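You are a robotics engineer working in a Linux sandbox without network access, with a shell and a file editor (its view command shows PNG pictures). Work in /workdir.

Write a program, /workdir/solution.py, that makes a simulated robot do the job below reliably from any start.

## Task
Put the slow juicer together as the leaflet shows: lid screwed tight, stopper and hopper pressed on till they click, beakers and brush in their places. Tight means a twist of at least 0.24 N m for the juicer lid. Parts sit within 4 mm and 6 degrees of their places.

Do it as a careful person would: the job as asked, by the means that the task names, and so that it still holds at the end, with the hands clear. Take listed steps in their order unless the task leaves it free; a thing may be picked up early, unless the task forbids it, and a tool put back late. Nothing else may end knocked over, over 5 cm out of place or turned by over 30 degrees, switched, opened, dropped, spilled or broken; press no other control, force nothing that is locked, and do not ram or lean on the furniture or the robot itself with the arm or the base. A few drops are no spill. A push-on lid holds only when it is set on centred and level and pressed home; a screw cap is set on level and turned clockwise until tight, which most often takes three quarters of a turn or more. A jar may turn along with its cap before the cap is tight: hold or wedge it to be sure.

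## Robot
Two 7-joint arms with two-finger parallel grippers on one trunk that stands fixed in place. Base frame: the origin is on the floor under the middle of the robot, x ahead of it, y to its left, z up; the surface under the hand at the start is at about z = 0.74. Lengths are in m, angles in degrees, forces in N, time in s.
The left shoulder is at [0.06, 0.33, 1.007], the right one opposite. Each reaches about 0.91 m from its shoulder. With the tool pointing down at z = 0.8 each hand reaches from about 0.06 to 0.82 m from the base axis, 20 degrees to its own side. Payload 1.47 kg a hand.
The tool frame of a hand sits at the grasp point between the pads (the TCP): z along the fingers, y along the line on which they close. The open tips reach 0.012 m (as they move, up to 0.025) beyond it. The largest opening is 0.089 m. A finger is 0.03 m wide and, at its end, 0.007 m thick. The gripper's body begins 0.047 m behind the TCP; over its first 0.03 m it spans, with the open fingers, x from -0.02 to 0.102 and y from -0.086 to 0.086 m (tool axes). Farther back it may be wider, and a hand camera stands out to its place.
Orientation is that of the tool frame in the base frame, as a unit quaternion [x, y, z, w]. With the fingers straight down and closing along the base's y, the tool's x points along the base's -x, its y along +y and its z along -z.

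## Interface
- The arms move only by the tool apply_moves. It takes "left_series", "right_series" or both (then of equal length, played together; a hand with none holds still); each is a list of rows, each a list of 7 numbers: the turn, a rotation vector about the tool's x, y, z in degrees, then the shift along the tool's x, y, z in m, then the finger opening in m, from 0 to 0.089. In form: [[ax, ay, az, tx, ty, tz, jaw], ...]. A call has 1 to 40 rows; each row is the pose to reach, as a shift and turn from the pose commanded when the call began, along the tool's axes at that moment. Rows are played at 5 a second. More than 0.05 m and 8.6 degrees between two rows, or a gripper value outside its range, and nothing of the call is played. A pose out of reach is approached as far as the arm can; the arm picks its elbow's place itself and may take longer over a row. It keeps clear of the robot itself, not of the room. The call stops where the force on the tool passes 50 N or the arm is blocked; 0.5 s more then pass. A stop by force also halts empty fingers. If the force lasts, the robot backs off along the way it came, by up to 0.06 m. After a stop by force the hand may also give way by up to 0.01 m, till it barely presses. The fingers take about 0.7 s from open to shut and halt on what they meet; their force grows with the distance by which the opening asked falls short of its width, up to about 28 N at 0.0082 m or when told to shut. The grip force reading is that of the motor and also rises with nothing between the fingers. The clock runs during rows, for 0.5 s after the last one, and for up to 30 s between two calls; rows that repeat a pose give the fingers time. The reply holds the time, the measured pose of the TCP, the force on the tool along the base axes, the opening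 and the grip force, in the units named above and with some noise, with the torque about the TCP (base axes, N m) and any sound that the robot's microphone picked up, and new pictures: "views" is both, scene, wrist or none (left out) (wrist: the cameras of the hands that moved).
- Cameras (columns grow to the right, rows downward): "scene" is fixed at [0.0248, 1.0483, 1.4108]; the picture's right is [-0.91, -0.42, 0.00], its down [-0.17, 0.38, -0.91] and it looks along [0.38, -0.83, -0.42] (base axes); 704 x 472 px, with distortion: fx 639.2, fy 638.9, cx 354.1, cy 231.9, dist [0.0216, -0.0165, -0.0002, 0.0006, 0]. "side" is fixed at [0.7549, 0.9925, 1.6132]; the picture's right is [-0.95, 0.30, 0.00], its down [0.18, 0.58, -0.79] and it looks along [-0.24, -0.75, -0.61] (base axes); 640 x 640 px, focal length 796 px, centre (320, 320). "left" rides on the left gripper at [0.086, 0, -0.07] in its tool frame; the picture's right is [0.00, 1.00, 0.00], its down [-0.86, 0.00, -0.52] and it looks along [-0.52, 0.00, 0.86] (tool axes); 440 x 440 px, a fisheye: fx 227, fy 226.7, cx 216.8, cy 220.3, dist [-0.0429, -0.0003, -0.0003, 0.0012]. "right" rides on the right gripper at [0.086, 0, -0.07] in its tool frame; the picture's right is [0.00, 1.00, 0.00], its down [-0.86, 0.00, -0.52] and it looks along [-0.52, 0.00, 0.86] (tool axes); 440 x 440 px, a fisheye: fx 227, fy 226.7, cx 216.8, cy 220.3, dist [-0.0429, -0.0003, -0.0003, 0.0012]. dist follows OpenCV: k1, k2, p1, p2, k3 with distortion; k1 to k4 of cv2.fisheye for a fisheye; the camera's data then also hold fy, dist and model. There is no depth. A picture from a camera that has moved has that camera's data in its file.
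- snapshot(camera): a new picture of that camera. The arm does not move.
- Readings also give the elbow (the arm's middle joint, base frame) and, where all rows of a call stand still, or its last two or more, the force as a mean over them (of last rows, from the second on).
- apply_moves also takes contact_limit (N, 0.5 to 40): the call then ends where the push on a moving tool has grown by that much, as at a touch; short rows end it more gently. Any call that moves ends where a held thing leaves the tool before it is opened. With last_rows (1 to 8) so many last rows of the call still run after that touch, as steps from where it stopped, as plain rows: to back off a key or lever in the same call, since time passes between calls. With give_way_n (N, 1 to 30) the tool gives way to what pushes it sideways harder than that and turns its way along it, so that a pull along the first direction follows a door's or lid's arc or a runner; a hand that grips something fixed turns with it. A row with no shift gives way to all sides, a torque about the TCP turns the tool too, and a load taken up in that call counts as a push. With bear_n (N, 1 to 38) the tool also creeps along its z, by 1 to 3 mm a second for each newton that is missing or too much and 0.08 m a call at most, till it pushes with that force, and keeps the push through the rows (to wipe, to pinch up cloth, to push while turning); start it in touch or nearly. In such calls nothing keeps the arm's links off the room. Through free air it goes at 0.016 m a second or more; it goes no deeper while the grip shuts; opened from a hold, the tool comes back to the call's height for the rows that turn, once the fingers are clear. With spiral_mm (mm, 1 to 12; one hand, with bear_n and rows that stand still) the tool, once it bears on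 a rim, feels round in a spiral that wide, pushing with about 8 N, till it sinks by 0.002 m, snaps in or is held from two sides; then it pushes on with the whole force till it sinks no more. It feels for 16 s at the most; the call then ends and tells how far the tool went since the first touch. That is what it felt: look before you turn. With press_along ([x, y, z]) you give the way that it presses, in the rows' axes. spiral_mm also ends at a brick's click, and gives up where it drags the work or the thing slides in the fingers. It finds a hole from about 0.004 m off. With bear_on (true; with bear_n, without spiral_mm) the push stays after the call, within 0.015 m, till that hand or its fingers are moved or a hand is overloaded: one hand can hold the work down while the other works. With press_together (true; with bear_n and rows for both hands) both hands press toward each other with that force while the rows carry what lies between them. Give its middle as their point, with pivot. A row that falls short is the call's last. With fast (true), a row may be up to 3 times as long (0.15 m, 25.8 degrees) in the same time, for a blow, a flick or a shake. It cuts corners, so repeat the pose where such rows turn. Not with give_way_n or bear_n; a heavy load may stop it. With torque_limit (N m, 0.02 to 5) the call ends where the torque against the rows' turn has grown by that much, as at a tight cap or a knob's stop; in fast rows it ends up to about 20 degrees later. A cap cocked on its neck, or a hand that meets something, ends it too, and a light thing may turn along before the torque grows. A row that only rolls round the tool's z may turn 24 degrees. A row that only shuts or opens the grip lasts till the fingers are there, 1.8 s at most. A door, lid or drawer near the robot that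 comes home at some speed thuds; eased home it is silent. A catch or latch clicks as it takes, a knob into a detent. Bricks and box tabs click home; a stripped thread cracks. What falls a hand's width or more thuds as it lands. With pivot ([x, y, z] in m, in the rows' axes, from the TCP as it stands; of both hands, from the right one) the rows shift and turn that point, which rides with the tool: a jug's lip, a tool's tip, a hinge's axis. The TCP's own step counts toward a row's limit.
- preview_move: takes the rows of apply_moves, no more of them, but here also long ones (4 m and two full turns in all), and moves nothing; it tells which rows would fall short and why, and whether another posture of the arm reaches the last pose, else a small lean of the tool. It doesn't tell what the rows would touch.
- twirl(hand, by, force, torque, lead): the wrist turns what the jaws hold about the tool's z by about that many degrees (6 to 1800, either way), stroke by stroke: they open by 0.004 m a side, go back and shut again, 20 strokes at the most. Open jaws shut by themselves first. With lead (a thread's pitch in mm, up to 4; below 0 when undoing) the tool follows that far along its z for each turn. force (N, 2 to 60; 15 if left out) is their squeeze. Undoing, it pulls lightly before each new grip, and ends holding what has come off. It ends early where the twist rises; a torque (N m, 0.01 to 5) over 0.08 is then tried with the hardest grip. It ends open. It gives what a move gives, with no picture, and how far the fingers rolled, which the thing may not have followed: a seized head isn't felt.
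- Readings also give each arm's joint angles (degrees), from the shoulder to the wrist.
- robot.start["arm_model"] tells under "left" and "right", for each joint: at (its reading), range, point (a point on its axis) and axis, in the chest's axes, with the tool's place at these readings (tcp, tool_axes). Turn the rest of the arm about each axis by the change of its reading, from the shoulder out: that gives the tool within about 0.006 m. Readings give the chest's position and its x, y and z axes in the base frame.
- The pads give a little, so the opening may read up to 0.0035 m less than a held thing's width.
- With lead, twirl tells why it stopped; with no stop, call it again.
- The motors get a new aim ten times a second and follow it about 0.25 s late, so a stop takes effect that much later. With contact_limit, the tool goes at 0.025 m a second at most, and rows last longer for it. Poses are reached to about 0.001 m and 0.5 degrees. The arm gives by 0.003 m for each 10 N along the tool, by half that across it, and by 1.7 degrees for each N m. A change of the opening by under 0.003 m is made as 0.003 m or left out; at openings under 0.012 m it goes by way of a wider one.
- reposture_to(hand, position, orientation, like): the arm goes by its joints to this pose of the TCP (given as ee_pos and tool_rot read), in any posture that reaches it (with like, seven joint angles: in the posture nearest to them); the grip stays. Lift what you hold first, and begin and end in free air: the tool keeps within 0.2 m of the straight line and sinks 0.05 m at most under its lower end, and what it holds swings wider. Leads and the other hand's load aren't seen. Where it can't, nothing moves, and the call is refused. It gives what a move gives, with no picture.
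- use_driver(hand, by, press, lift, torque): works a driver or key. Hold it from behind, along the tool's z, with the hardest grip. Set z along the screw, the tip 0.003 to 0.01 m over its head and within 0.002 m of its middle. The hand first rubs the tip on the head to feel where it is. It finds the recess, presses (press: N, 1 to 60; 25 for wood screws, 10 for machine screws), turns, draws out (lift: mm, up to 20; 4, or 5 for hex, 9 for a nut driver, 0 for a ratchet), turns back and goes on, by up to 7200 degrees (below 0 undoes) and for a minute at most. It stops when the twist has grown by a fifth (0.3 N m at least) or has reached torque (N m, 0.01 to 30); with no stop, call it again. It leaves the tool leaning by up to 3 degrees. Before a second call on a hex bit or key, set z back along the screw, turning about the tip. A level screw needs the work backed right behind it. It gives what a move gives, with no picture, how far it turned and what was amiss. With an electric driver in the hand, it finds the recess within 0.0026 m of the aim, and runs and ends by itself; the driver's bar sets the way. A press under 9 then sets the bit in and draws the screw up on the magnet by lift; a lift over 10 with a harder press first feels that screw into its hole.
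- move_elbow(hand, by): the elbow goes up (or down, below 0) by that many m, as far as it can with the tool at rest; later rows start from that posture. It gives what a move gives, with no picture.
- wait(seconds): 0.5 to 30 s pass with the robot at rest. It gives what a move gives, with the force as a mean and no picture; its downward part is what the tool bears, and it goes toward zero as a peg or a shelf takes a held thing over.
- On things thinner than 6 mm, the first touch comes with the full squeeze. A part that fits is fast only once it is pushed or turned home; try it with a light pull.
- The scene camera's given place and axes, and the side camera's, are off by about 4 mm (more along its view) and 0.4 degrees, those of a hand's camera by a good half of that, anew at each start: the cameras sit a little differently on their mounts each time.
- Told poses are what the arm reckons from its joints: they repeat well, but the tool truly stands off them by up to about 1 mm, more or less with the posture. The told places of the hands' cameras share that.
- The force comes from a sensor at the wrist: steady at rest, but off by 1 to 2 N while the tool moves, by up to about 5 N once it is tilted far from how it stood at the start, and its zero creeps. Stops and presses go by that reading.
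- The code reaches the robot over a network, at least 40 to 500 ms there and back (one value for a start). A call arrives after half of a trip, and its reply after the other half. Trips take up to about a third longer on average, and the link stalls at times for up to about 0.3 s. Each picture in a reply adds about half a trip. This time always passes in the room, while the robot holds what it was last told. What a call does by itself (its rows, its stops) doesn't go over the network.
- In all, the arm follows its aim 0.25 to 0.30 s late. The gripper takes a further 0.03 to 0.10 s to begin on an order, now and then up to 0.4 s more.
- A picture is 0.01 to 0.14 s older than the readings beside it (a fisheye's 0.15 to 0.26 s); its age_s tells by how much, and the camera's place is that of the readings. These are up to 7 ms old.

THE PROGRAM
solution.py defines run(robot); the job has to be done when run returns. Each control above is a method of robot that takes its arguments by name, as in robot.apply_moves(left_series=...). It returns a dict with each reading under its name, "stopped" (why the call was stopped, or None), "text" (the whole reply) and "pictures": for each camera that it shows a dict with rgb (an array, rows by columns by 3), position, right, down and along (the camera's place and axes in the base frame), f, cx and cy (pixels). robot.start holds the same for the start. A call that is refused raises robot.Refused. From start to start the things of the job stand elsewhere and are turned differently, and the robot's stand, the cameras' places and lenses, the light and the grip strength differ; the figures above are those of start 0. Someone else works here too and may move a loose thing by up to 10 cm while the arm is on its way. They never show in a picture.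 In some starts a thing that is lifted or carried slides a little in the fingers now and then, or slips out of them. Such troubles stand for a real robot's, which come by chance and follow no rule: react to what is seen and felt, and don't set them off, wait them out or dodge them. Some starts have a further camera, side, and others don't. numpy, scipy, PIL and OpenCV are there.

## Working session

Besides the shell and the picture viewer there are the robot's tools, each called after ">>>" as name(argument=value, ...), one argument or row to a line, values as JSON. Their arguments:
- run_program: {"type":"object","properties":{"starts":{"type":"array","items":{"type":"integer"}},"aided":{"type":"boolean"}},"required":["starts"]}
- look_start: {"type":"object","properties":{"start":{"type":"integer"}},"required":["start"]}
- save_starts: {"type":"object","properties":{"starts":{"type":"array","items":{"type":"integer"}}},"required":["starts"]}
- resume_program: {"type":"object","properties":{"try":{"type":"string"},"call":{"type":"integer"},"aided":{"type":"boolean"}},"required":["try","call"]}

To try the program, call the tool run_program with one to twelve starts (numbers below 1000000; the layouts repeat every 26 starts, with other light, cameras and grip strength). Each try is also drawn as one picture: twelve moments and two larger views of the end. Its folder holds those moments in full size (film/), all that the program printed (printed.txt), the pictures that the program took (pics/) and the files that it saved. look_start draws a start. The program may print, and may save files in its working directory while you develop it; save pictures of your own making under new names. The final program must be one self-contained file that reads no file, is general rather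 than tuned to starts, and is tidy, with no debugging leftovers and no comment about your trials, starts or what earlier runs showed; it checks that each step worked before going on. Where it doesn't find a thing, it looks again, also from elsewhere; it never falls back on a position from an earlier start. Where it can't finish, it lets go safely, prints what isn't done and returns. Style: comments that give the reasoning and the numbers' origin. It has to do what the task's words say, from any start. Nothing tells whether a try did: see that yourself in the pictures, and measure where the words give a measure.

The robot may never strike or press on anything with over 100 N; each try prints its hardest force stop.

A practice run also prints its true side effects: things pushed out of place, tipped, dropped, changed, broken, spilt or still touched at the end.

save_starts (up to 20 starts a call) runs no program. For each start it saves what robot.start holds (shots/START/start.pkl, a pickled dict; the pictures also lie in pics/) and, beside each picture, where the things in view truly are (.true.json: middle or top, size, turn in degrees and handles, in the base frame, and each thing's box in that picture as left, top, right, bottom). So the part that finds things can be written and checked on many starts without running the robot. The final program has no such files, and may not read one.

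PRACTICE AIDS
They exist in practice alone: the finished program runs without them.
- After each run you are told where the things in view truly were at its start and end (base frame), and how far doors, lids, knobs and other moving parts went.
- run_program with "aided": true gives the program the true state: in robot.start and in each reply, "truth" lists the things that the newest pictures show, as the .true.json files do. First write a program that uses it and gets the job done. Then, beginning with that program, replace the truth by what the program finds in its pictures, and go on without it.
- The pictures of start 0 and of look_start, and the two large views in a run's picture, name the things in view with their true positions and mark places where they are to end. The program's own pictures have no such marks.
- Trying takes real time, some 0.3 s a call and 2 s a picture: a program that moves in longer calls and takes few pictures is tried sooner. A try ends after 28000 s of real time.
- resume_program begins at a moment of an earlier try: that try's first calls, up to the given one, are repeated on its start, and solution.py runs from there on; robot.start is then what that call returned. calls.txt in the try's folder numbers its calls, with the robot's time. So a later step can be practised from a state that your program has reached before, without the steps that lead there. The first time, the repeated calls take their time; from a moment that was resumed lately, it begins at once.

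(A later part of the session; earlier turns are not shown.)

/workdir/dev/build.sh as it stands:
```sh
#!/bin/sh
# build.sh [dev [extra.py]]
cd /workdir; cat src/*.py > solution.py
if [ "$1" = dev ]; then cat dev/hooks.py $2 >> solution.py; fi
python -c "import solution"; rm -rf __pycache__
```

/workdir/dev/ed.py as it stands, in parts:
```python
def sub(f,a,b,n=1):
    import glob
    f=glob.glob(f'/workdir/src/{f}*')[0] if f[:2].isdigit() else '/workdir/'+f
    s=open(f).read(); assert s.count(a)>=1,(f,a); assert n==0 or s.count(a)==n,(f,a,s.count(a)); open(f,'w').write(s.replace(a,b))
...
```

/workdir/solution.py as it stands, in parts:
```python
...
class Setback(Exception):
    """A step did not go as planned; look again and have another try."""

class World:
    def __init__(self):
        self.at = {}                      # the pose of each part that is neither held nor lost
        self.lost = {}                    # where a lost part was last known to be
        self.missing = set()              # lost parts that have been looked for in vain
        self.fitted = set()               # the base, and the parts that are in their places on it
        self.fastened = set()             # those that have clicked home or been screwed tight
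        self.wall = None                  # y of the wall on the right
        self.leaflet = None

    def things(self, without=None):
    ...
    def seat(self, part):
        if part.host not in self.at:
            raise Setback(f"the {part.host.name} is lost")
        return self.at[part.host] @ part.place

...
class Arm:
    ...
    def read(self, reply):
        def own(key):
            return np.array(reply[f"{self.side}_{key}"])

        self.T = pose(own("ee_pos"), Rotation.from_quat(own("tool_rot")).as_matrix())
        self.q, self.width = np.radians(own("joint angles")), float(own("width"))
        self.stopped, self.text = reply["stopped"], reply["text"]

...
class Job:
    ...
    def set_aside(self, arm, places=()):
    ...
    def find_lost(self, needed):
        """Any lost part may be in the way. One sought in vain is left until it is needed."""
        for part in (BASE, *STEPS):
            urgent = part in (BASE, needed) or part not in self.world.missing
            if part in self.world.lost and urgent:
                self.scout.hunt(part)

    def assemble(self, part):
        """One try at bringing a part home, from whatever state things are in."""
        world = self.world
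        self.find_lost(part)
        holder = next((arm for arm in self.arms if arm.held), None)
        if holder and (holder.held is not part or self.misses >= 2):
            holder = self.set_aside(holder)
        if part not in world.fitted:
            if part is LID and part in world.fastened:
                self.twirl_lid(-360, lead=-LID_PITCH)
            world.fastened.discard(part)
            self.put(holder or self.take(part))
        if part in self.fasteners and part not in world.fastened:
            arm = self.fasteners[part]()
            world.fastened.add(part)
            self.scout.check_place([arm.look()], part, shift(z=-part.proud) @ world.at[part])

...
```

```bash
cd /workdir && cat src/68_scout.py; cat dev/resume.py dev/go.py dev/go1.py dev/hooks.py dev/at.py
```

```text
# ---------------------------------------------------------------------------
# Keeping what is known of the room true to the pictures
# ---------------------------------------------------------------------------

# Large and plain parts come first, as those found tell what they hide of the others.
FINDING_ORDER = (BASE, BOWL, WIPER, PULP, STRAINER, LID, HOPPER, AUGER, JUICE, PUSHER, SIEVE,
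                 BRUSH, STOPPER)
ALLOWED_SHIFT, ALLOWED_TURN = 4 * MM, 6   # from a part's place, as the task has it


def in_place(part, T, seat, slack):
    """Down and upright within what is allowed, times the slack.

    No seat has over 2.5 mm of play sideways, so there it is enough to be on the right one.
    """
    off, (x, y, z) = inverse(seat) @ T, middle_of(part, T) - middle_of(part, seat)
    angle = max(tilt_of(off), abs(yaw_of(off)) * (part is BOWL))
    return np.hypot(x, y) < 8 * MM and max(abs(z) / ALLOWED_SHIFT, angle / ALLOWED_TURN) < slack


class Scout:
    def __init__(self, world, arms, planner):
        self.world, self.arms, self.planner = world, arms, planner
        self.camera = None                # any view with open fingers, to foresee others by

    def scene(self, without):
        """The (solid, pose) of all that can hide something."""
        held = [(arm.held.solid, arm.T @ arm.hold) for arm in self.arms
                if arm.held not in (None, without)]
        return self.world.things(without) + held + [(LEAFLET, self.world.leaflet)]

    # -- taking pictures

    def look_from(self, tools, cost, arms):
        clear = self.world.hand_gap(tools, hand_balls(OPEN)) > 0.02
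        options = self.planner.options(tools[:, None], np.where(clear, cost, np.inf),
                                       [arm for arm in arms if not arm.held])
        return [self.planner.begin(options, OPEN)[0].look()] if options else []

    def tour(self, arm):
        """Four views of the arm's half of the table, its camera to a different side in each."""
        side, views, heights = -arm.inward, [], np.array([0.29, 0.37])
        for x, y, yaw in ((0.42, 0.16, 90), (0.44, 0.2, 180), (0.62, 0.2, 270), (0.64, 0.2, 45)):
            tools = [shift(x, side * y, TABLE + up) @ turn("z", side * yaw) @ POINT_DOWN
                     for up in heights]
            views += self.look_from(np.array(tools), 30 * heights, [arm])
        return views

    def look_at(self, spots, views, weights=None):
        """The views, and the one that adds most to what they show of some spots."""
        (x, y, z), things = np.average(spots, 0, weights), self.scene(None)
        tools = np.array([shift(x, y, max(z, TABLE + 0.05) + up) @ spin @ shift(x=-out) @ POINT_DOWN
                          for spin in SPINS[::2] for up in (0.1, 0.2, 0.3)
                          for out in (-0.04, 0.04, 0.15)])
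        sights = carry(tools, CAMERA_AT) - spots
        worth = np.array([self.camera.from_tool(tool).shows(spots, things) for tool in tools])
        worth = worth / np.maximum(norm(sights), 0.2)
        for view in views:                # a spot seen before gains only from a new side
            alike = np.sum(unit(sights) * unit(view.eye - spots), -1).clip(0) ** 8
            worth *= 1 - view.shows(spots, things) * (0.3 + 0.7 * alike)
        cost = -8 * np.log(np.average(worth, 1, weights) + 1e-3)
        return views + self.look_from(tools, cost, self.arms)

    # -- the first look round

    def find_room(self, views):
        """The wall, from the line where the table meets it, and the leaflet, from its outline."""
        line = np.linspace((0.25, 0, TABLE), (0.8, 0, TABLE), 60)
        ys = np.arange(-0.8, -0.4, 0.002)
        along = np.tile([1.0, 0, 0], (len(line), 1))
        support = sum(view.support(line, along, small(twist(y=ys / MM))) for view in views)
        self.world.wall = ys[np.flatnonzero(support > 0.6 * support.max())[-1]]
        poses = small(twist(steps(100, 5), steps(250, 5))) @ standing(0.8, 0) @ LEAFLET_LEAN
        T = poses[np.argmax(edge_score(views, SHEET, poses[len(poses) // 2], poses))]
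        self.world.leaflet = fit(views, SHEET, T, [], pose(T[:3, 3]), twist(5, 5, about_z=2))[0]

    def cells(self, size=CELL):
        """Middles of cubes over table and robot stand, less those behind the wall or leaflet."""
        corners = product(np.arange(0, 1.0, size), np.arange(-0.66, 0.62, size), [TABLE])
        cells = np.array(list(corners)) + size / 2
        _, y, z = carry(inverse(self.world.leaflet), cells).T
        in_sight = (z > -size / 2) | (abs(y) > 0.17)
        return cells[in_sight & (cells[:, 1] > self.world.wall - size / 2)]

    def least_seen(self, views):
        """The middle of the bare patch of table, within reach, that the views show worst."""
        cells, things = self.cells(), self.scene(None)
        in_reach = norm((cells[:, :2] - (0.48, -0.08)) / (0.46, 0.56)) < 1
        cells = cells[in_reach & (self.world.gaps(cells, 0) > 0.02)]
        seen = sum(view.shows(cells, things) & (norm(cells - view.eye) < 0.55) for view in views)
        dark = np.ones(len(cells)) * 0.4 ** seen
        return cells[np.argmax((norm(cells[:, None] - cells) < 0.1) @ dark)]

    def fill_in(self, views):
        for _ in range(5):
            views = self.look_about(self.least_seen(views), 0.2, views)
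        return views

    def find_parts(self, views):
        """Find what stands on the table and is not known yet. Gives the parts that did not show."""
        world = self.world
        fresh = [view.without(world.things(), world.things()) for view in views]
        for part in FINDING_ORDER:
            if part not in world.at:
                search = Search(part, views, world.things(), fresh)
                merit, T = search.on_table(self.cells(), part.rests[:1])
                if merit > PLAIN:
                    fresh = [view.without([(part.solid, T)], world.things()) for view in fresh]
                    world.at[part] = T
        world.fitted = {BASE} & set(world.at)
        return [part for part in FINDING_ORDER if part not in world.at]

    def survey(self):
        world = self.world
        world.wall = self.arms[1].chain.shoulder[1] - 0.16      # until it is seen, keep close in
        tours = {arm: self.tour(arm) for arm in self.arms}
        for arm, tour in tours.items():
            arm.mount = np.median([rough_mount(view) for view in tour], 0)
            for view in tour:
                view.remount(arm.mount)
        views = sum(tours.values(), [])
        self.camera = views[0]
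        self.find_room(views)
        unseen = self.find_parts(views)
        for arm, tour in tours.items():
            arm.mount = calibrate(tour, arm.mount, world.things())
        for part, T in world.at.items():
            world.at[part] = sight_resting(views, part, T, self.scene(part), 2).T
        if unseen:
            world.lost = dict.fromkeys(self.find_parts(self.fill_in(views)), standing(0.5, 0))

    # -- parts that are where they were

    def measure(self, views, part, reach):
        """Measure a part anew, to within some mm. One that should show and does not is lost."""
        T, keyed = self.world.at[part], part is BOWL and part in self.world.fitted
        seen = sight_resting(views, part, T, self.scene(part), reach, 0.5 if keyed else 4)
        if seen.sure:
            self.world.move(part, seen.T)
        elif seen.shown:
            self.world.lose(part, T)
        return part in self.world.at

    def confirm(self, view, part, reach):
        if not self.measure([view], part, reach):
            raise Setback(f"the {part.name} is not where it was")

    def showing(self, views, part, share):
        """The views that show so much of a part from close by."""
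        P = carry(self.world.at[part], part.solid.points)
        return [view for view in views if norm(P - view.eye).min() < 0.35
                and view.shows(P, self.scene(part)).mean() > share]

    def review(self, views, but=None):
        """Measure all that stands on the table and shows well. Tells whether it was all there."""
        loose = [part for part in self.world.at if part is BASE or part not in self.world.fitted]
        return all([self.measure(good, part, 2) for part in loose
                    if part is not but and (good := self.showing(views, part, 0.75))])

    def see_held(self, arm, view):
        """Measure how the part sits in the fingers.

        It can slide, swing and spin between the pads; only one held by its wall can tip sideways.
        """
        part, loose = arm.held, arm.grip.by_wall
        pitch = np.degrees(np.arctan2(arm.hold[0, 2], arm.hold[2, 2]))
        pivot = arm.T @ arm.grip.pivot @ turn("y", pitch)
        spin = 2 if loose or part.period else 0

        def swung(angle):
            T = pivot @ turn("y", angle) @ inverse(pivot) @ arm.T @ arm.hold
            return sight_either([view], part, T, self.scene(part), pivot,
                                twist(0.8, 0.8, 0.5, 1.5 * loose, 1, spin),
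                                twist(2.5, 1, 6, 5 * loose, 7, 2 * spin))

        seen = swung(0)
        if seen.shown and not seen.sure:
            swings = map(swung, (-54, -36, -18, 18, 36, 54))
            seen = max(swings, key=lambda seen: seen.sure * seen.score)
            seen.score -= 0.12                        # the best of six has to be plainer
        if seen.sure:
            arm.hold = inverse(arm.T) @ seen.T

    # -- parts in their places

    def sight_seated(self, views, part, T):
        spins = 1 if part.period else 0
        seen = sight_either(views, part, T, self.scene(part), pose(middle_of(part, T)),
                            twist(1.2, 1.2, 0.7, 1, 1, 3 * spins), twist(4, 4, 9, 7, 7, 8 * spins))
        seen.T = end_to_match(views, part, seen.T, self.scene(part))
        return seen

    def is_seated(self, part, T):
        """The margin is cut by what the cameras may miss, but a click is proof in itself."""
        world = self.world
        slack = 2 if part in world.fastened - {LID} else 0.9
        return part.host in world.fitted and in_place(part, T, self.resting_place(part), slack)

    def resting_place(self, part):
        return shift(z=0 if part in self.world.fastened else part.proud) @ self.world.seat(part)

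    def settle(self, part, T):
        """Note where a part has been seen, and whether that is its place."""
        world = self.world
        if part is BASE:
            world.fitted.add(part)
        elif self.is_seated(part, T):
            (x, y, _), z = middle_of(part, T), self.resting_place(part)[2, 3]
            T = shift(x, y, z) @ turn("z", yaw_of(T))
            world.fitted.add(part)
        else:
            world.fitted.discard(part)
            for guest in world.guests(part):
                world.lose(guest, world.at[guest])
        world.move(part, T)

    def check_place(self, views, part, T):
        """See whether a part that should be at T is in its place; in doubt, from more sides."""
        seen = self.sight_seated(views, part, T)
        for _ in range(2):
            if not (seen.sure and self.is_seated(part, seen.T)):
                views = self.look_at(carry(T, part.spots), views)
                seen = self.sight_seated(views, part, T)
        if seen.sure:
            self.settle(part, seen.T)
        else:
            self.world.lose(part, T)
        if part not in self.world.fitted:
            raise Setback(f"the {part.name} is not in its place")

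    def inspect(self, views):
        """Check all fitted parts that two of the views show."""
        for part in STEPS:
            if part in self.world.fitted and len(good := self.showing(views, part, 0.42)) > 1:
                self.check_place(good, part, self.world.at[part])

    # -- lost parts

    def look_about(self, point, radius, views):
        """The views, and one more of the table round a point and of all that stands there."""
        spots = np.vstack([self.cells(0.028), self.world.spots() + 0.012 * UP])
        off = norm((spots - point)[:, :2]) / radius
        near = np.argsort(off)[:max(40, np.sum(off < 1))]
        return self.look_at(spots[near], views, np.exp(-2 * off[near]))

    def look_twice(self, part, T, views):
        spots = carry(T, part.spots)
        return self.look_at(spots, self.look_at(spots, views))

    def glimpses(self, views, part, point, radius):
        """What may be the part: where it was or belongs, on the table, or anyhow on the rest."""
        world, search = self.world, Search(part, views, self.scene(part))
        cells = self.cells()[norm((self.cells() - point)[:, :2]) < radius]
        haunts = [world.lost[part]] + [world.seat(part) for host in {part.host} & world.fitted]
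        yield from sorted([search.on_table(cells, part.rests), *map(search.near, haunts)],
                          key=lambda find: -find.merit)
        if part is not BASE:
            upper = np.vstack([cells + level * CELL * UP for level in range(1, 6)])
            borne = KDTree(world.spots()).query(upper)[0] < part.solid.size + CELL / 2
            yield search.anyhow(np.vstack([cells, upper[borne]]))

    def make_sure(self, views, part, T):
        """Where a part glimpsed at T is, if the last two views bear it out on their own."""
        search = Search(part, views, self.scene(part))
        merit, T = search.closely(T)
        alone = Search(part, views[-2:], search.others, search.fresh[-2:])
        return T if merit > PLAIN and alone.near(T).merit > FAINT else None

    def hunt(self, part):
        """Look for a lost part in ever wider circles. In falling it may have moved others."""
        last, views, in_vain = self.world.lost[part], [], []
        point = middle_of(part, last)
        self.world.missing.discard(part)
        if self.is_seated(part, last):                # most likely it was only hard to see
            views = self.look_twice(part, last, views)
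            if (seen := self.sight_seated(views, part, last)).sure:
                return self.settle(part, seen.T)
        for radius in (0.15, 0.35, np.inf):
            if radius == np.inf:
                views = self.fill_in([view for arm in self.arms for view in self.tour(arm)])
            else:
                for _ in range(3):
                    views = self.look_about(point, radius, views)
            self.review(views)
            for merit, T in self.glimpses(views, part, point, radius) if views else ():
                if merit > FAINT and all(apart(T, other)[0] > 0.01 for other in in_vain):
                    self.world.lost[part] = T         # so that the hands keep clear of it
                    views = self.look_twice(part, T, views)
                    self.world.lost[part] = last
                    if (sure := self.make_sure(views, part, T)) is not None:
                        self.settle(part, sure)
                        return self.inspect(views)
                    in_vain.append(T)
        self.world.missing.add(part)
        raise Setback(f"the {part.name} is nowhere to be seen")
# resume.py RUN.START CALL extra.py : dev build that goes on from the look with that call number; extra.py defines go_on(job, arm)
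import sys,glob,pickle,base64,os
run,st=map(int,sys.argv[1].split('.')); L=pickle.load(open(f'/workdir/runs/{run:03d}_start{st}/log.pkl','rb'))
l=[l for l in L if l['n']==int(sys.argv[2])][0]; l.setdefault('fastened',[n for n in l['fitted'] if n[-3:] in ('per','lid')]); l.setdefault('grip',0)
st=pickle.load(open(f"/workdir/shots/{st if os.path.exists(f'/workdir/shots/{st}') else st%26}/start.pkl",'rb')); st={k:st[k] for k in ('arm_model','chest position','chest axes')}
os.system(f'/workdir/dev/build.sh dev {sys.argv[3]}')
open('/workdir/solution.py','a').write(f"\nRESUME = {base64.b64encode(pickle.dumps((l,st)))!r}\n")

def go_on(job, arm):
    job.scout.survey = lambda: None
    job.run()


def go_on(job, arm):
    job.scout.survey = lambda: None
    parts, undone = [p for p in STEPS if p in job.world.lost or p is arm.held][-1:], job.undone
    job.undone = lambda: [p for p in undone() if p in parts]; job.finish = lambda: None
    job.run()


# ===== DEV HOOKS =====
import pickle, sys, time, traceback
np.set_printoptions(precision=1, suppress=True, linewidth=200)
TRUE_NAME = {'base': 'juicer base'}
ALL = {p.name: p for p in (BASE,) + STEPS}
LOG = []
STATE = {'truth': None, 'n': 0, 'pic': 0, 't': 0, 'job': None}
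OFFS = {'juicing bowl': (-0.0015, 0.0095), 'cleaning brush': (0, 0.0035), 'auger': (0.0005, 0.00085)}
def true_of(part, truth=None):
    for t in (truth or STATE['truth'] or []):
        if t['name'] == TRUE_NAME.get(part.name, part.name): return t
def centre_of(part, T):
    return carry(T, np.array([*OFFS.get(part.name, (0, 0)), part.solid.height / 2]))[0]
def true_pose(part, t):
    T = turn('z', t['yaw'])
    if part is BRUSH and t['tilt'] > 45: T = T @ turn('x', -90) @ turn('z', 90)
    T[:3, 3] = t['centre'] - centre_of(part, T)
    return T
def descr(part, T):
    c = centre_of(part, T); t = true_of(part)
    s = f"c={c*1e3} yaw={yaw_of(T):.1f} tilt={tilt_of(T):.1f}"
    if t: s += f" | err={(c-t['centre'])*1e3} tyaw={t['yaw']} ttilt={t['tilt']}"
    return s
class Spy:
    def __init__(s, r): s.r = r; s.start = r.start; s.Refused = r.Refused
    def __getattr__(s, name):
        def call(**kw):
            try: rep = getattr(s.r, name)(**kw); STATE['n'] += 1
            except s.Refused as e:
                print('REFUSED', name, e, {k: np.round(v, 3).tolist() if isinstance(v, list) else v for k, v in kw.items()}); raise
            STATE['t'] = rep.get('time', STATE['t'])
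            if name == 'snapshot':
                STATE['truth'] = rep.get('truth'); return rep
            side = kw.get('hand') or ('left' if 'left_series' in kw else 'right' if 'right_series' in kw else STATE.get('side', 'left')); STATE['side'] = side
            extra = [l for l in rep['text'].split('\n') if l and not l.startswith(('time', 'left_', 'right_', 'chest', 'pictures')) and 'joints allow' not in l]
            opts = {k: (len(v) if k.endswith('series') else v) for k, v in kw.items() if k not in ('hand', 'position', 'orientation', 'like', 'press_along', 'seconds')}
            print(f"    #{STATE['n']} t={rep['time']:.1f} {name[:5]} {side[0]} p={np.array(rep[side+'_ee_pos'])*1e3} F={rep[side+'_wrist_force']} M={rep[side+'_torque']} w={rep[side+'_width']*1e3:.1f} q={np.round(rep[side+'_joint angles']).astype(int).tolist()} {opts} {extra or ''}")
            return rep
        return call
def wrap_method(cls, name, after):
    f = getattr(cls, name)
    def g(self, *a, **k):
        t = time.process_time(); r = f(self, *a, **k); after(self, r, time.process_time() - t, *a); return r
    setattr(cls, name, g)
def _look(arm, view, dt, *a):
    w = arm.world
    LOG.append(dict(n=STATE['n'], side=arm.side, tool=arm.T, jaw=arm.width, mount=arm.mount, truth=STATE['truth'], at={p.name: T for p, T in w.at.items()},
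                    held=arm.held and arm.held.name, hold=arm.hold, fitted=[p.name for p in w.fitted], fastened=[p.name for p in w.fastened], grip=arm.held and arm.held.grips.index(arm.grip), lost={p.name: T for p, T in w.lost.items()}, wall=w.wall, leaflet=w.leaflet,
                    mounts={a.side: a.mount for a in (arm, arm.other)}, jaws={a.side: a.jaw for a in (arm, arm.other)}, cam={k: v for k, v in view.picture.items() if k != 'rgb'}))
def brief(p, r): return f"{p.name} s={r.score:.2f} n={r.count} {'' if r.sure else 'UNSURE '}{descr(p, r.T)}"
def wrap_fn(name, after):
    f = globals()[name]
    def g(*a, **k):
        r = f(*a, **k); after(r, sys._getframe(1 + (sys._getframe(1).f_code.co_name == 'measure')).f_code.co_name, *a); return r
    globals()[name] = g
def install():
    work = Job.work
    def traced(job):
        try: work(job)
        except Exception: print(traceback.format_exc()); raise
    Job.work = traced
    wrap_method(Arm, 'look', _look)
    wrap_fn('sight_resting', lambda r, by, v, p, *a: print(f"  {by} {brief(p, r)}"))
    wrap_fn('sight_either', lambda r, by, v, p, T, *a: by != "examine" and print(f"  {by} {brief(p, r)} d={apart(T, r.T)[0]*1e3:.1f}"))
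    wrap_method(Planner, 'first_move', lambda j, r, dt, p: print(f"PLAN {p.name} " + (f"cost={r[0].cost:.1f} {r[0].arm.side} grip={p.grips.index(r[0].grip)} pitch={180-tilt_of(r[0].grip.tools[r[0].index]):.0f}" + ('' if r[1] is None else f" RELAY {r[1][:2,3]*1e3} tilt={tilt_of(r[1]):.0f}") if r[0] else 'none') + f" {dt:.1f}s"))
    wrap_method(Planner, 'rakes', lambda j, r, dt, p: print(f"RAKE {p.name} {np.isfinite(r[1]).sum()}/{len(r[1])} {dt:.0f}s"))
    wrap_method(Planner, 'carriage', lambda j, r, dt, *a: r[1] is None and print("PLAN carriage none"))
    wrap_fn('in_place', lambda r, by, p, T, seat, slack: print(f"  in_place {p.name} {r} off={(middle_of(p, T) - middle_of(p, seat))*1e3} tilt={tilt_of(T):.1f} yaw={yaw_of(inverse(seat) @ T):.1f}"))
    wrap_method(Search, 'examine', lambda j, r, dt, *a: r.merit and print(f"  search {sys._getframe(2).f_code.co_name} {j.part.name} {descr(j.part, r.T)} merit={r.merit:.2f}"))
    wrap_method(Search, 'closely', lambda j, r, dt, T: print(f"CLOSELY {j.part.name} from {descr(j.part, T)} merit={r.merit:.2f} {dt:.0f}s"))
    wrap_method(Scout, 'make_sure', lambda j, r, dt, v, p, T: r is None and print(f"VAIN {p.name} {descr(p, T)}"))
    wrap_method(Scout, 'find_room', lambda j, r, dt, *a: print(f"ROOM wall={j.world.wall:.3f} leaflet={j.world.leaflet[:2,3]*1e3} {yaw_of(j.world.leaflet):.1f}"))
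    wrap_method(Scout, 'hunt', lambda j, r, dt, p: print(f"HUNT {p.name} {descr(p, j.world.at[p])} {dt:.0f}s"))
def restore(job, l):
    w = job.world; w.at = {ALL[n]: T for n, T in l['at'].items()}; w.fitted = {ALL[n] for n in l['fitted']}; w.wall, w.leaflet = l['wall'], l['leaflet']
    STATE['n'] = l['n']; w.fastened = {ALL[n] for n in l['fastened']}; w.lost = {ALL[n]: T for n, T in l.get('lost', {}).items()}
    for a in job.arms:
        a.mount, a.jaw = l['mounts'][a.side], l['jaws'][a.side]
        if a.side == l['side'] and l['held']: a.held, a.hold = ALL[l['held']], l['hold']; a.grip = a.held.grips[l['grip']]
    return job.arms[l['side'] == 'right']
RESUME = None
_run = run
def run(robot):
    install()
    try:
        spy = Spy(robot)
        if RESUME:
            l, st = pickle.loads(__import__('base64').b64decode(RESUME))
            spy.start = {**st, **robot.wait(seconds=0.5)}; job = Job(spy); arm = restore(job, l); STATE['n'] += 1
            job.scout.camera = View(robot.snapshot(camera=arm.side)['pictures'][arm.side], arm.mount, arm.T, hand_balls(OPEN)); go_on(job, arm)
        else:
            _run(spy)
    except Exception:
        print(traceback.format_exc())
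    try: pickle.dump([robot.snapshot(camera=c).get('truth') for c in ('scene', 'right')], open('end.pkl', 'wb'))
    except Exception: pass
    pickle.dump(LOG, open('log.pkl', 'wb'))
    print('cpu', time.process_time()); print(' ' * 2600)
# at.py RUN.START#CALL ... : the looks at (or just after) these calls
exec(open('/workdir/dev/show.py').read())
ims=[]
for a in sys.argv[1:]:
    run,n=a.rstrip('r').split('#'); L=load(run); l=[l for l in L if l['n']>=int(n) and l['file']][0]
    im=draw(view_of(l),scene_of(l),[] if a[-1]=='r' else None,k=1.2,mask=False); cv2.putText(im,f"{run}#{l['n']}",(4,16),0,0.6,(0,255,0)); ims.append(im)
sheet(ims,min(3,len(ims)))
```

```bash
cd /workdir && python - <<'E'
from PIL import Image
fs=['327_right','333_left','336_left','344_left','349_left','356_left']
M=Image.new('RGB',(550*3,550*2))
for i,f in enumerate(fs):
    M.paste(Image.open(f'/workdir/runs/043_start323/pics/{f}.png').convert('RGB').resize((550,550),Image.LANCZOS),((i%3)*550,(i//3)*550))
M.save('/workdir/v/b323.png')
E
grep -n -A32 "^BRUSH = " src/30_parts.py; grep -n -B2 -A40 "^class Grip" src/30_parts.py
```

```text
132:BRUSH = Part("cleaning brush", (-0.5, -0.35, 0.48), [
133-    Lathe([(0, 0), (6.9, 0), (7.8, 24, 0), (7.8, 61, 0), (6.6, 78, 0), (0, 78)]),
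134-    Block((-6.6, 6.6), (-5.7, 2.4), (76, 112)), Block((-4.9, 4.9), (2.4, 13.6), (80, 110))],
135-    [Grip(16, 47, -7, (45, 55, 35)), Grip(16, 47, (5, 0), (90, 70))],
136-    BASE, (56, -60.3, 12), free=48, meets=30, period=360, tilts=(90,))
137-BRUSH_HEAD = Grip(20, 98, 0, (40, 25, 55), spare=16)
138-
139-STEPS = (JUICE, PULP, SIEVE, BOWL, STOPPER, WIPER, STRAINER, AUGER, LID, HOPPER, PUSHER, BRUSH)
140-
141-Touches = namedtuple("Touches", "tools rank jaw")
142-
143-
144-def fingertips(point, jaw, leans, spins, toe=0, sides=AROUND):
145-    """Tool poses that set the fingertips on a point (mm) turned round a part's axis.
146-
147-    A leaning tool touches with its lower edge, so it is set back by toe mm for each degree.
148-    """
149-    choices = list(product(sides, leans, spins))
150-    tools = [turn("z", side) @ pose(np.array(point) * MM) @ turn("y", lean)
151-             @ shift(x=-toe * MM * lean) @ turn("z", spin) @ POINT_DOWN
152-             @ shift(z=-tip_depth(jaw)) for side, lean, spin in choices]
153-    return Touches(np.array(tools), np.array([lean / 10 for _, lean, _ in choices]), jaw)
154-
155-
156-ON_STOPPER = fingertips((0, 0, 22), 0, (0, 15, 25), (90, 270), toe=0.28)
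157-# Half open, the fingers bear on both sides of the funnel, which centres them.
158-IN_HOPPER = fingertips((0, 0, 22), 0.03, (0, 10, 20), (0, 180), toe=0.35)
159-ON_BOWL = fingertips((51.5, 0, 62), 0, (20, 30, 40), (0, 180), sides=range(-90, 91, 15))
11-
12-
13:class Grip:
14-    """Where the pads take a part (mm), and all the tool poses that do so.
15-
16-    The pads close along y on the point (0, out, height), with their tips `bite` beyond it.
17-    A part too wide for the jaws is taken by its wall, which may lean. The tool may pitch
18-    about the closing line, as this leaves the pads flat on the part; the first pitch is best.
19-    Height and bite may be given for each pitch. A lug is taken in a frame of its own.
20-    """
21-
22-    def __init__(self, width, height, bite, pitches=(0, 15, 30, 45), out=0, lean=0, spare=20,
23-                 lug=None):
24-        self.width, self.open = width * MM, min(OPEN, (width + spare) * MM)
25-        self.pivot = shift(z=tip_depth(self.width) - 10 * MM)        # what a part swings about
26-        self.by_wall = out > 0
27-        styles = [(rank, shift(0, out * MM, z * MM) @ turn("x", -lean) @ turn("z", flip)
28-                   @ turn("y", sign * pitch) @ POINT_DOWN
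29-                   @ shift(z=deep * MM - tip_depth(self.width)))
30-                  for rank, (pitch, z, deep) in enumerate(np.broadcast(pitches, height, bite))
31-                  for sign in ((1, -1) if pitch else (1,)) for flip in ((0, 180) if out else (0,))]
32-        self.rank = np.repeat([rank for rank, _ in styles], len(AROUND))
33-        self.tools = np.vstack([SPINS @ (T if lug is None else lug @ T) for _, T in styles])
34-        # A lug is at one side only; the other poses serve to set the part down turned.
35-        self.takes = np.tile((AROUND == 0) | (lug is None), len(styles))
36-
37-
38-class Part:
39-    """One part of the juicer.
40-
41-    colour: brightness, red over green and blue over green, as logs of the ratio to the table's.
42-    grips: the usual one, then one for when it has fallen over, with the pads off the table.
43-    host, place: what it fits on, and where in that part's frame (mm). Heights over that place
44-    (mm): free, where it is clear of everything; meets, where it first has to fit; proud, where
45-    it rests until it is fastened; drop, where the fingers run out of room and let go.
46-    period: the turn after which it looks the same, 0 if it is round.
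47-    tilts: those at which it can rest on the table, the likeliest first.
48-    """
49-
50-    def __init__(self, name, colour, pieces, grips=(), host=None, place=(0, 0, 0),
51-                 free=0, meets=0, proud=0, drop=0, period=0, tilts=(0,)):
52-        self.name, self.colour, self.grips, self.period = name, np.array(colour), grips, period
53-        self.host, self.place = host, pose(np.array(place) * MM)
```

View /workdir/v/b323.png

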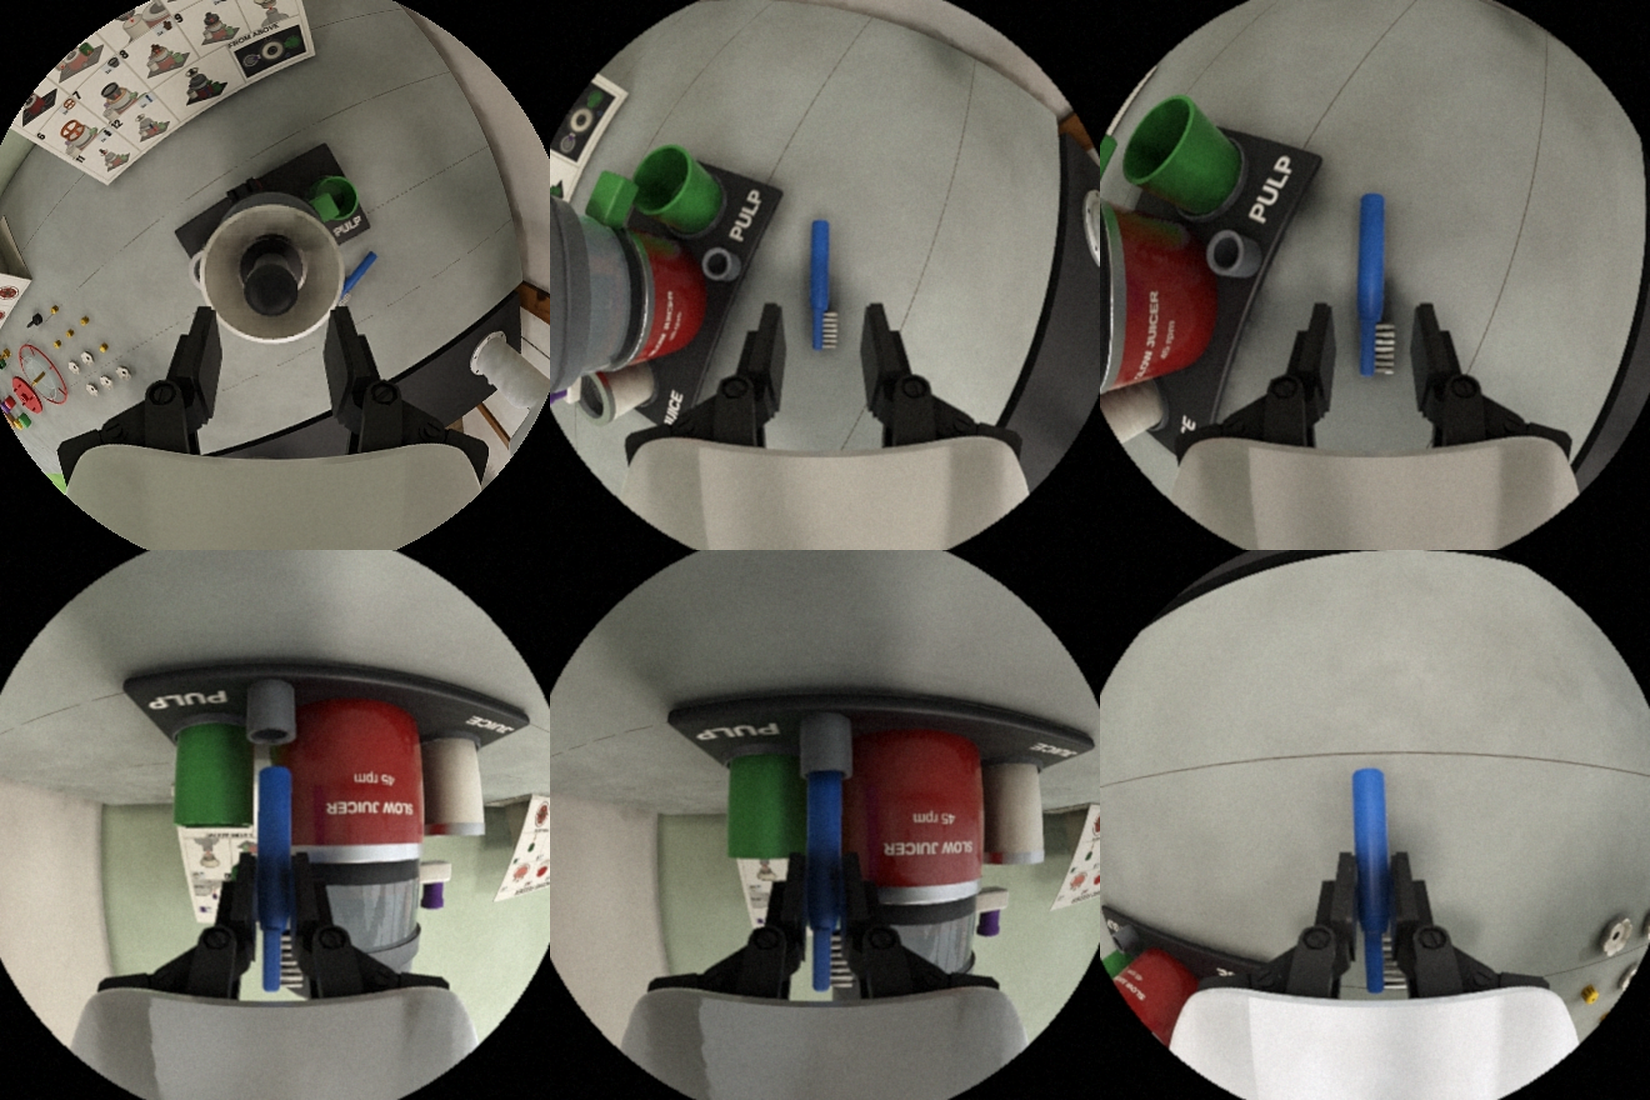

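```bash
cd /workdir && export OMP_NUM_THREADS=1 && cat dev/ed.py && python - <<'E'
exec(open('/workdir/dev/ed.py').read())
sub('70','''            holder = self.set_aside(holder)
''','''            holder = self.set_aside(holder)
            self.find_lost(part)
''')
sub('50','''class World:
    def __init__(self):
        self.at = {}                      # the pose''','''class Poses(dict):
    """A step that needs the pose of a lost part is put off until that part is found."""

    def __missing__(self, part):
        raise Setback(f"the {part.name} is lost")


class World:
    def __init__(self):
        self.at = Poses()                 # the pose''')
sub('50','''        if part.host not in self.at:
            raise Setback(f"the {part.host.name} is lost")
''','')
E
sed -i "s/w.at = {ALL\[n\]: T for n, T in l\['at'\].items()}/w.at = Poses({ALL[n]: T for n, T in l['at'].items()})/" dev/hooks.py
grep -n "\.at\b *=\|\.at\.pop\|\.lost\[\|\.lost\.pop" src/*.py; dev/build.sh dev
```

```text
def sub(f,a,b,n=1):
    import glob
    f=glob.glob(f'/workdir/src/{f}*')[0] if f[:2].isdigit() else '/workdir/'+f
    s=open(f).read(); assert s.count(a)>=1,(f,a); assert n==0 or s.count(a)==n,(f,a,s.count(a)); open(f,'w').write(s.replace(a,b))
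def span(f,a,z,b):
    """replace from the start of a up to (not including) z"""
    import glob
    f=glob.glob(f'/workdir/src/{f}*')[0] if f[:2].isdigit() else '/workdir/'+f
    s=open(f).read(); assert s.count(a)==1,(f,a,s.count(a)); i=s.index(a); j=s.index(z,i+1) if z else len(s); open(f,'w').write(s[:i]+b+s[j:])
src/10_geometry.py:129:        self.at = np.array([at[0], at[1], 0.0]) * MM
src/50_world.py:29:        self.at = Poses()                 # the pose of each part that is neither held nor lost
src/50_world.py:51:        before = self.lost.pop(part) if part in self.lost else self.at[part]
src/50_world.py:58:        self.at.pop(part, None)
src/50_world.py:60:        self.lost[part] = T
src/50_world.py:86:            things += [(part.solid, self.lost[part], 0.06) for part in sought]
src/68_scout.py:256:        haunts = [world.lost[part]] + [world.seat(part) for host in {part.host} & world.fitted]
src/68_scout.py:273:        last, views, in_vain = self.world.lost[part], [], []
src/68_scout.py:289:                    self.world.lost[part] = T         # so that the hands keep clear of it
src/68_scout.py:291:                    self.world.lost[part] = last
src/70_job.py:60:        T = world.at.pop(part)
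```

>>> run_program(
  starts=[323],
  aided=true,
)

```text
start 323: the program ran to its end; ended at 747 s after 369 calls; force stops 0; side effects: none; picture: runs/044_start323/film.png
truly, at the start (base frame, m): juicer base middle [0.576, -0.012, 0.815], turned -91.0 degrees; juice beaker middle [0.355, 0.077, 0.775], turned 124.0 degrees; pulp beaker middle [0.329, -0.124, 0.775], turned -164.0 degrees; foam sieve middle [0.429, 0.278, 0.753], turned -67.0 degrees; juicing bowl middle [0.654, 0.284, 0.771], turned -96.0 degrees; wiper frame middle [0.302, -0.326, 0.77], turned 5.0 degrees; strainer cone middle [0.59, -0.278, 0.775], turned -77.0 degrees; auger middle [0.712, -0.169, 0.782], turned -74.0 degrees; food pusher middle [0.733, -0.283, 0.788], turned -140.0 degrees; cleaning brush middle [0.431, -0.085, 0.748], turned 27.0 degrees; spout stopper middle [0.693, 0.13, 0.751], turned 177.0 degrees; juicer lid middle [0.652, -0.411, 0.787], turned 83.0 degrees; juicer hopper middle [0.726, 0.023, 0.761], turned 84.0 degrees; feeder flower middle [0.485, 0.415, 0.746], turned -44.0 degrees; bee guard middle [0.555, 0.415, 0.748], turned 90.0 degrees; bee guard middle [0.625, 0.415, 0.748], turned 90.0 degrees
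truly, at the end (base frame, m): juicer base middle [0.576, -0.012, 0.815], turned -91.0 degrees; juice beaker middle [0.577, 0.084, 0.787], turned 106.0 degrees; pulp beaker middle [0.574, -0.108, 0.787], turned -157.0 degrees; foam sieve middle [0.577, 0.083, 0.817], turned -86.0 degrees; juicing bowl middle [0.587, -0.011, 0.876], turned -90.0 degrees; wiper frame middle [0.576, -0.013, 0.888], turned 2.0 degrees; strainer cone middle [0.576, -0.013, 0.893], turned -77.0 degrees; auger middle [0.577, -0.013, 0.903], turned -75.0 degrees; food pusher middle [0.577, -0.012, 0.998], turned -142.0 degrees; cleaning brush middle [0.518, -0.066, 0.808], turned -90.0 degrees; spout stopper middle [0.576, 0.062, 0.878], turned 164.0 degrees; juicer lid middle [0.577, -0.012, 0.944], turned -70.0 degrees; juicer hopper middle [0.577, -0.012, 0.999], turned 83.0 degrees; feeder flower middle [0.485, 0.415, 0.746], turned -44.0 degrees; feeder flower middle [0.485, 0.485, 0.746], turned -67.0 degrees; bee guard middle [0.555, 0.415, 0.748], turned 90.0 degrees
```

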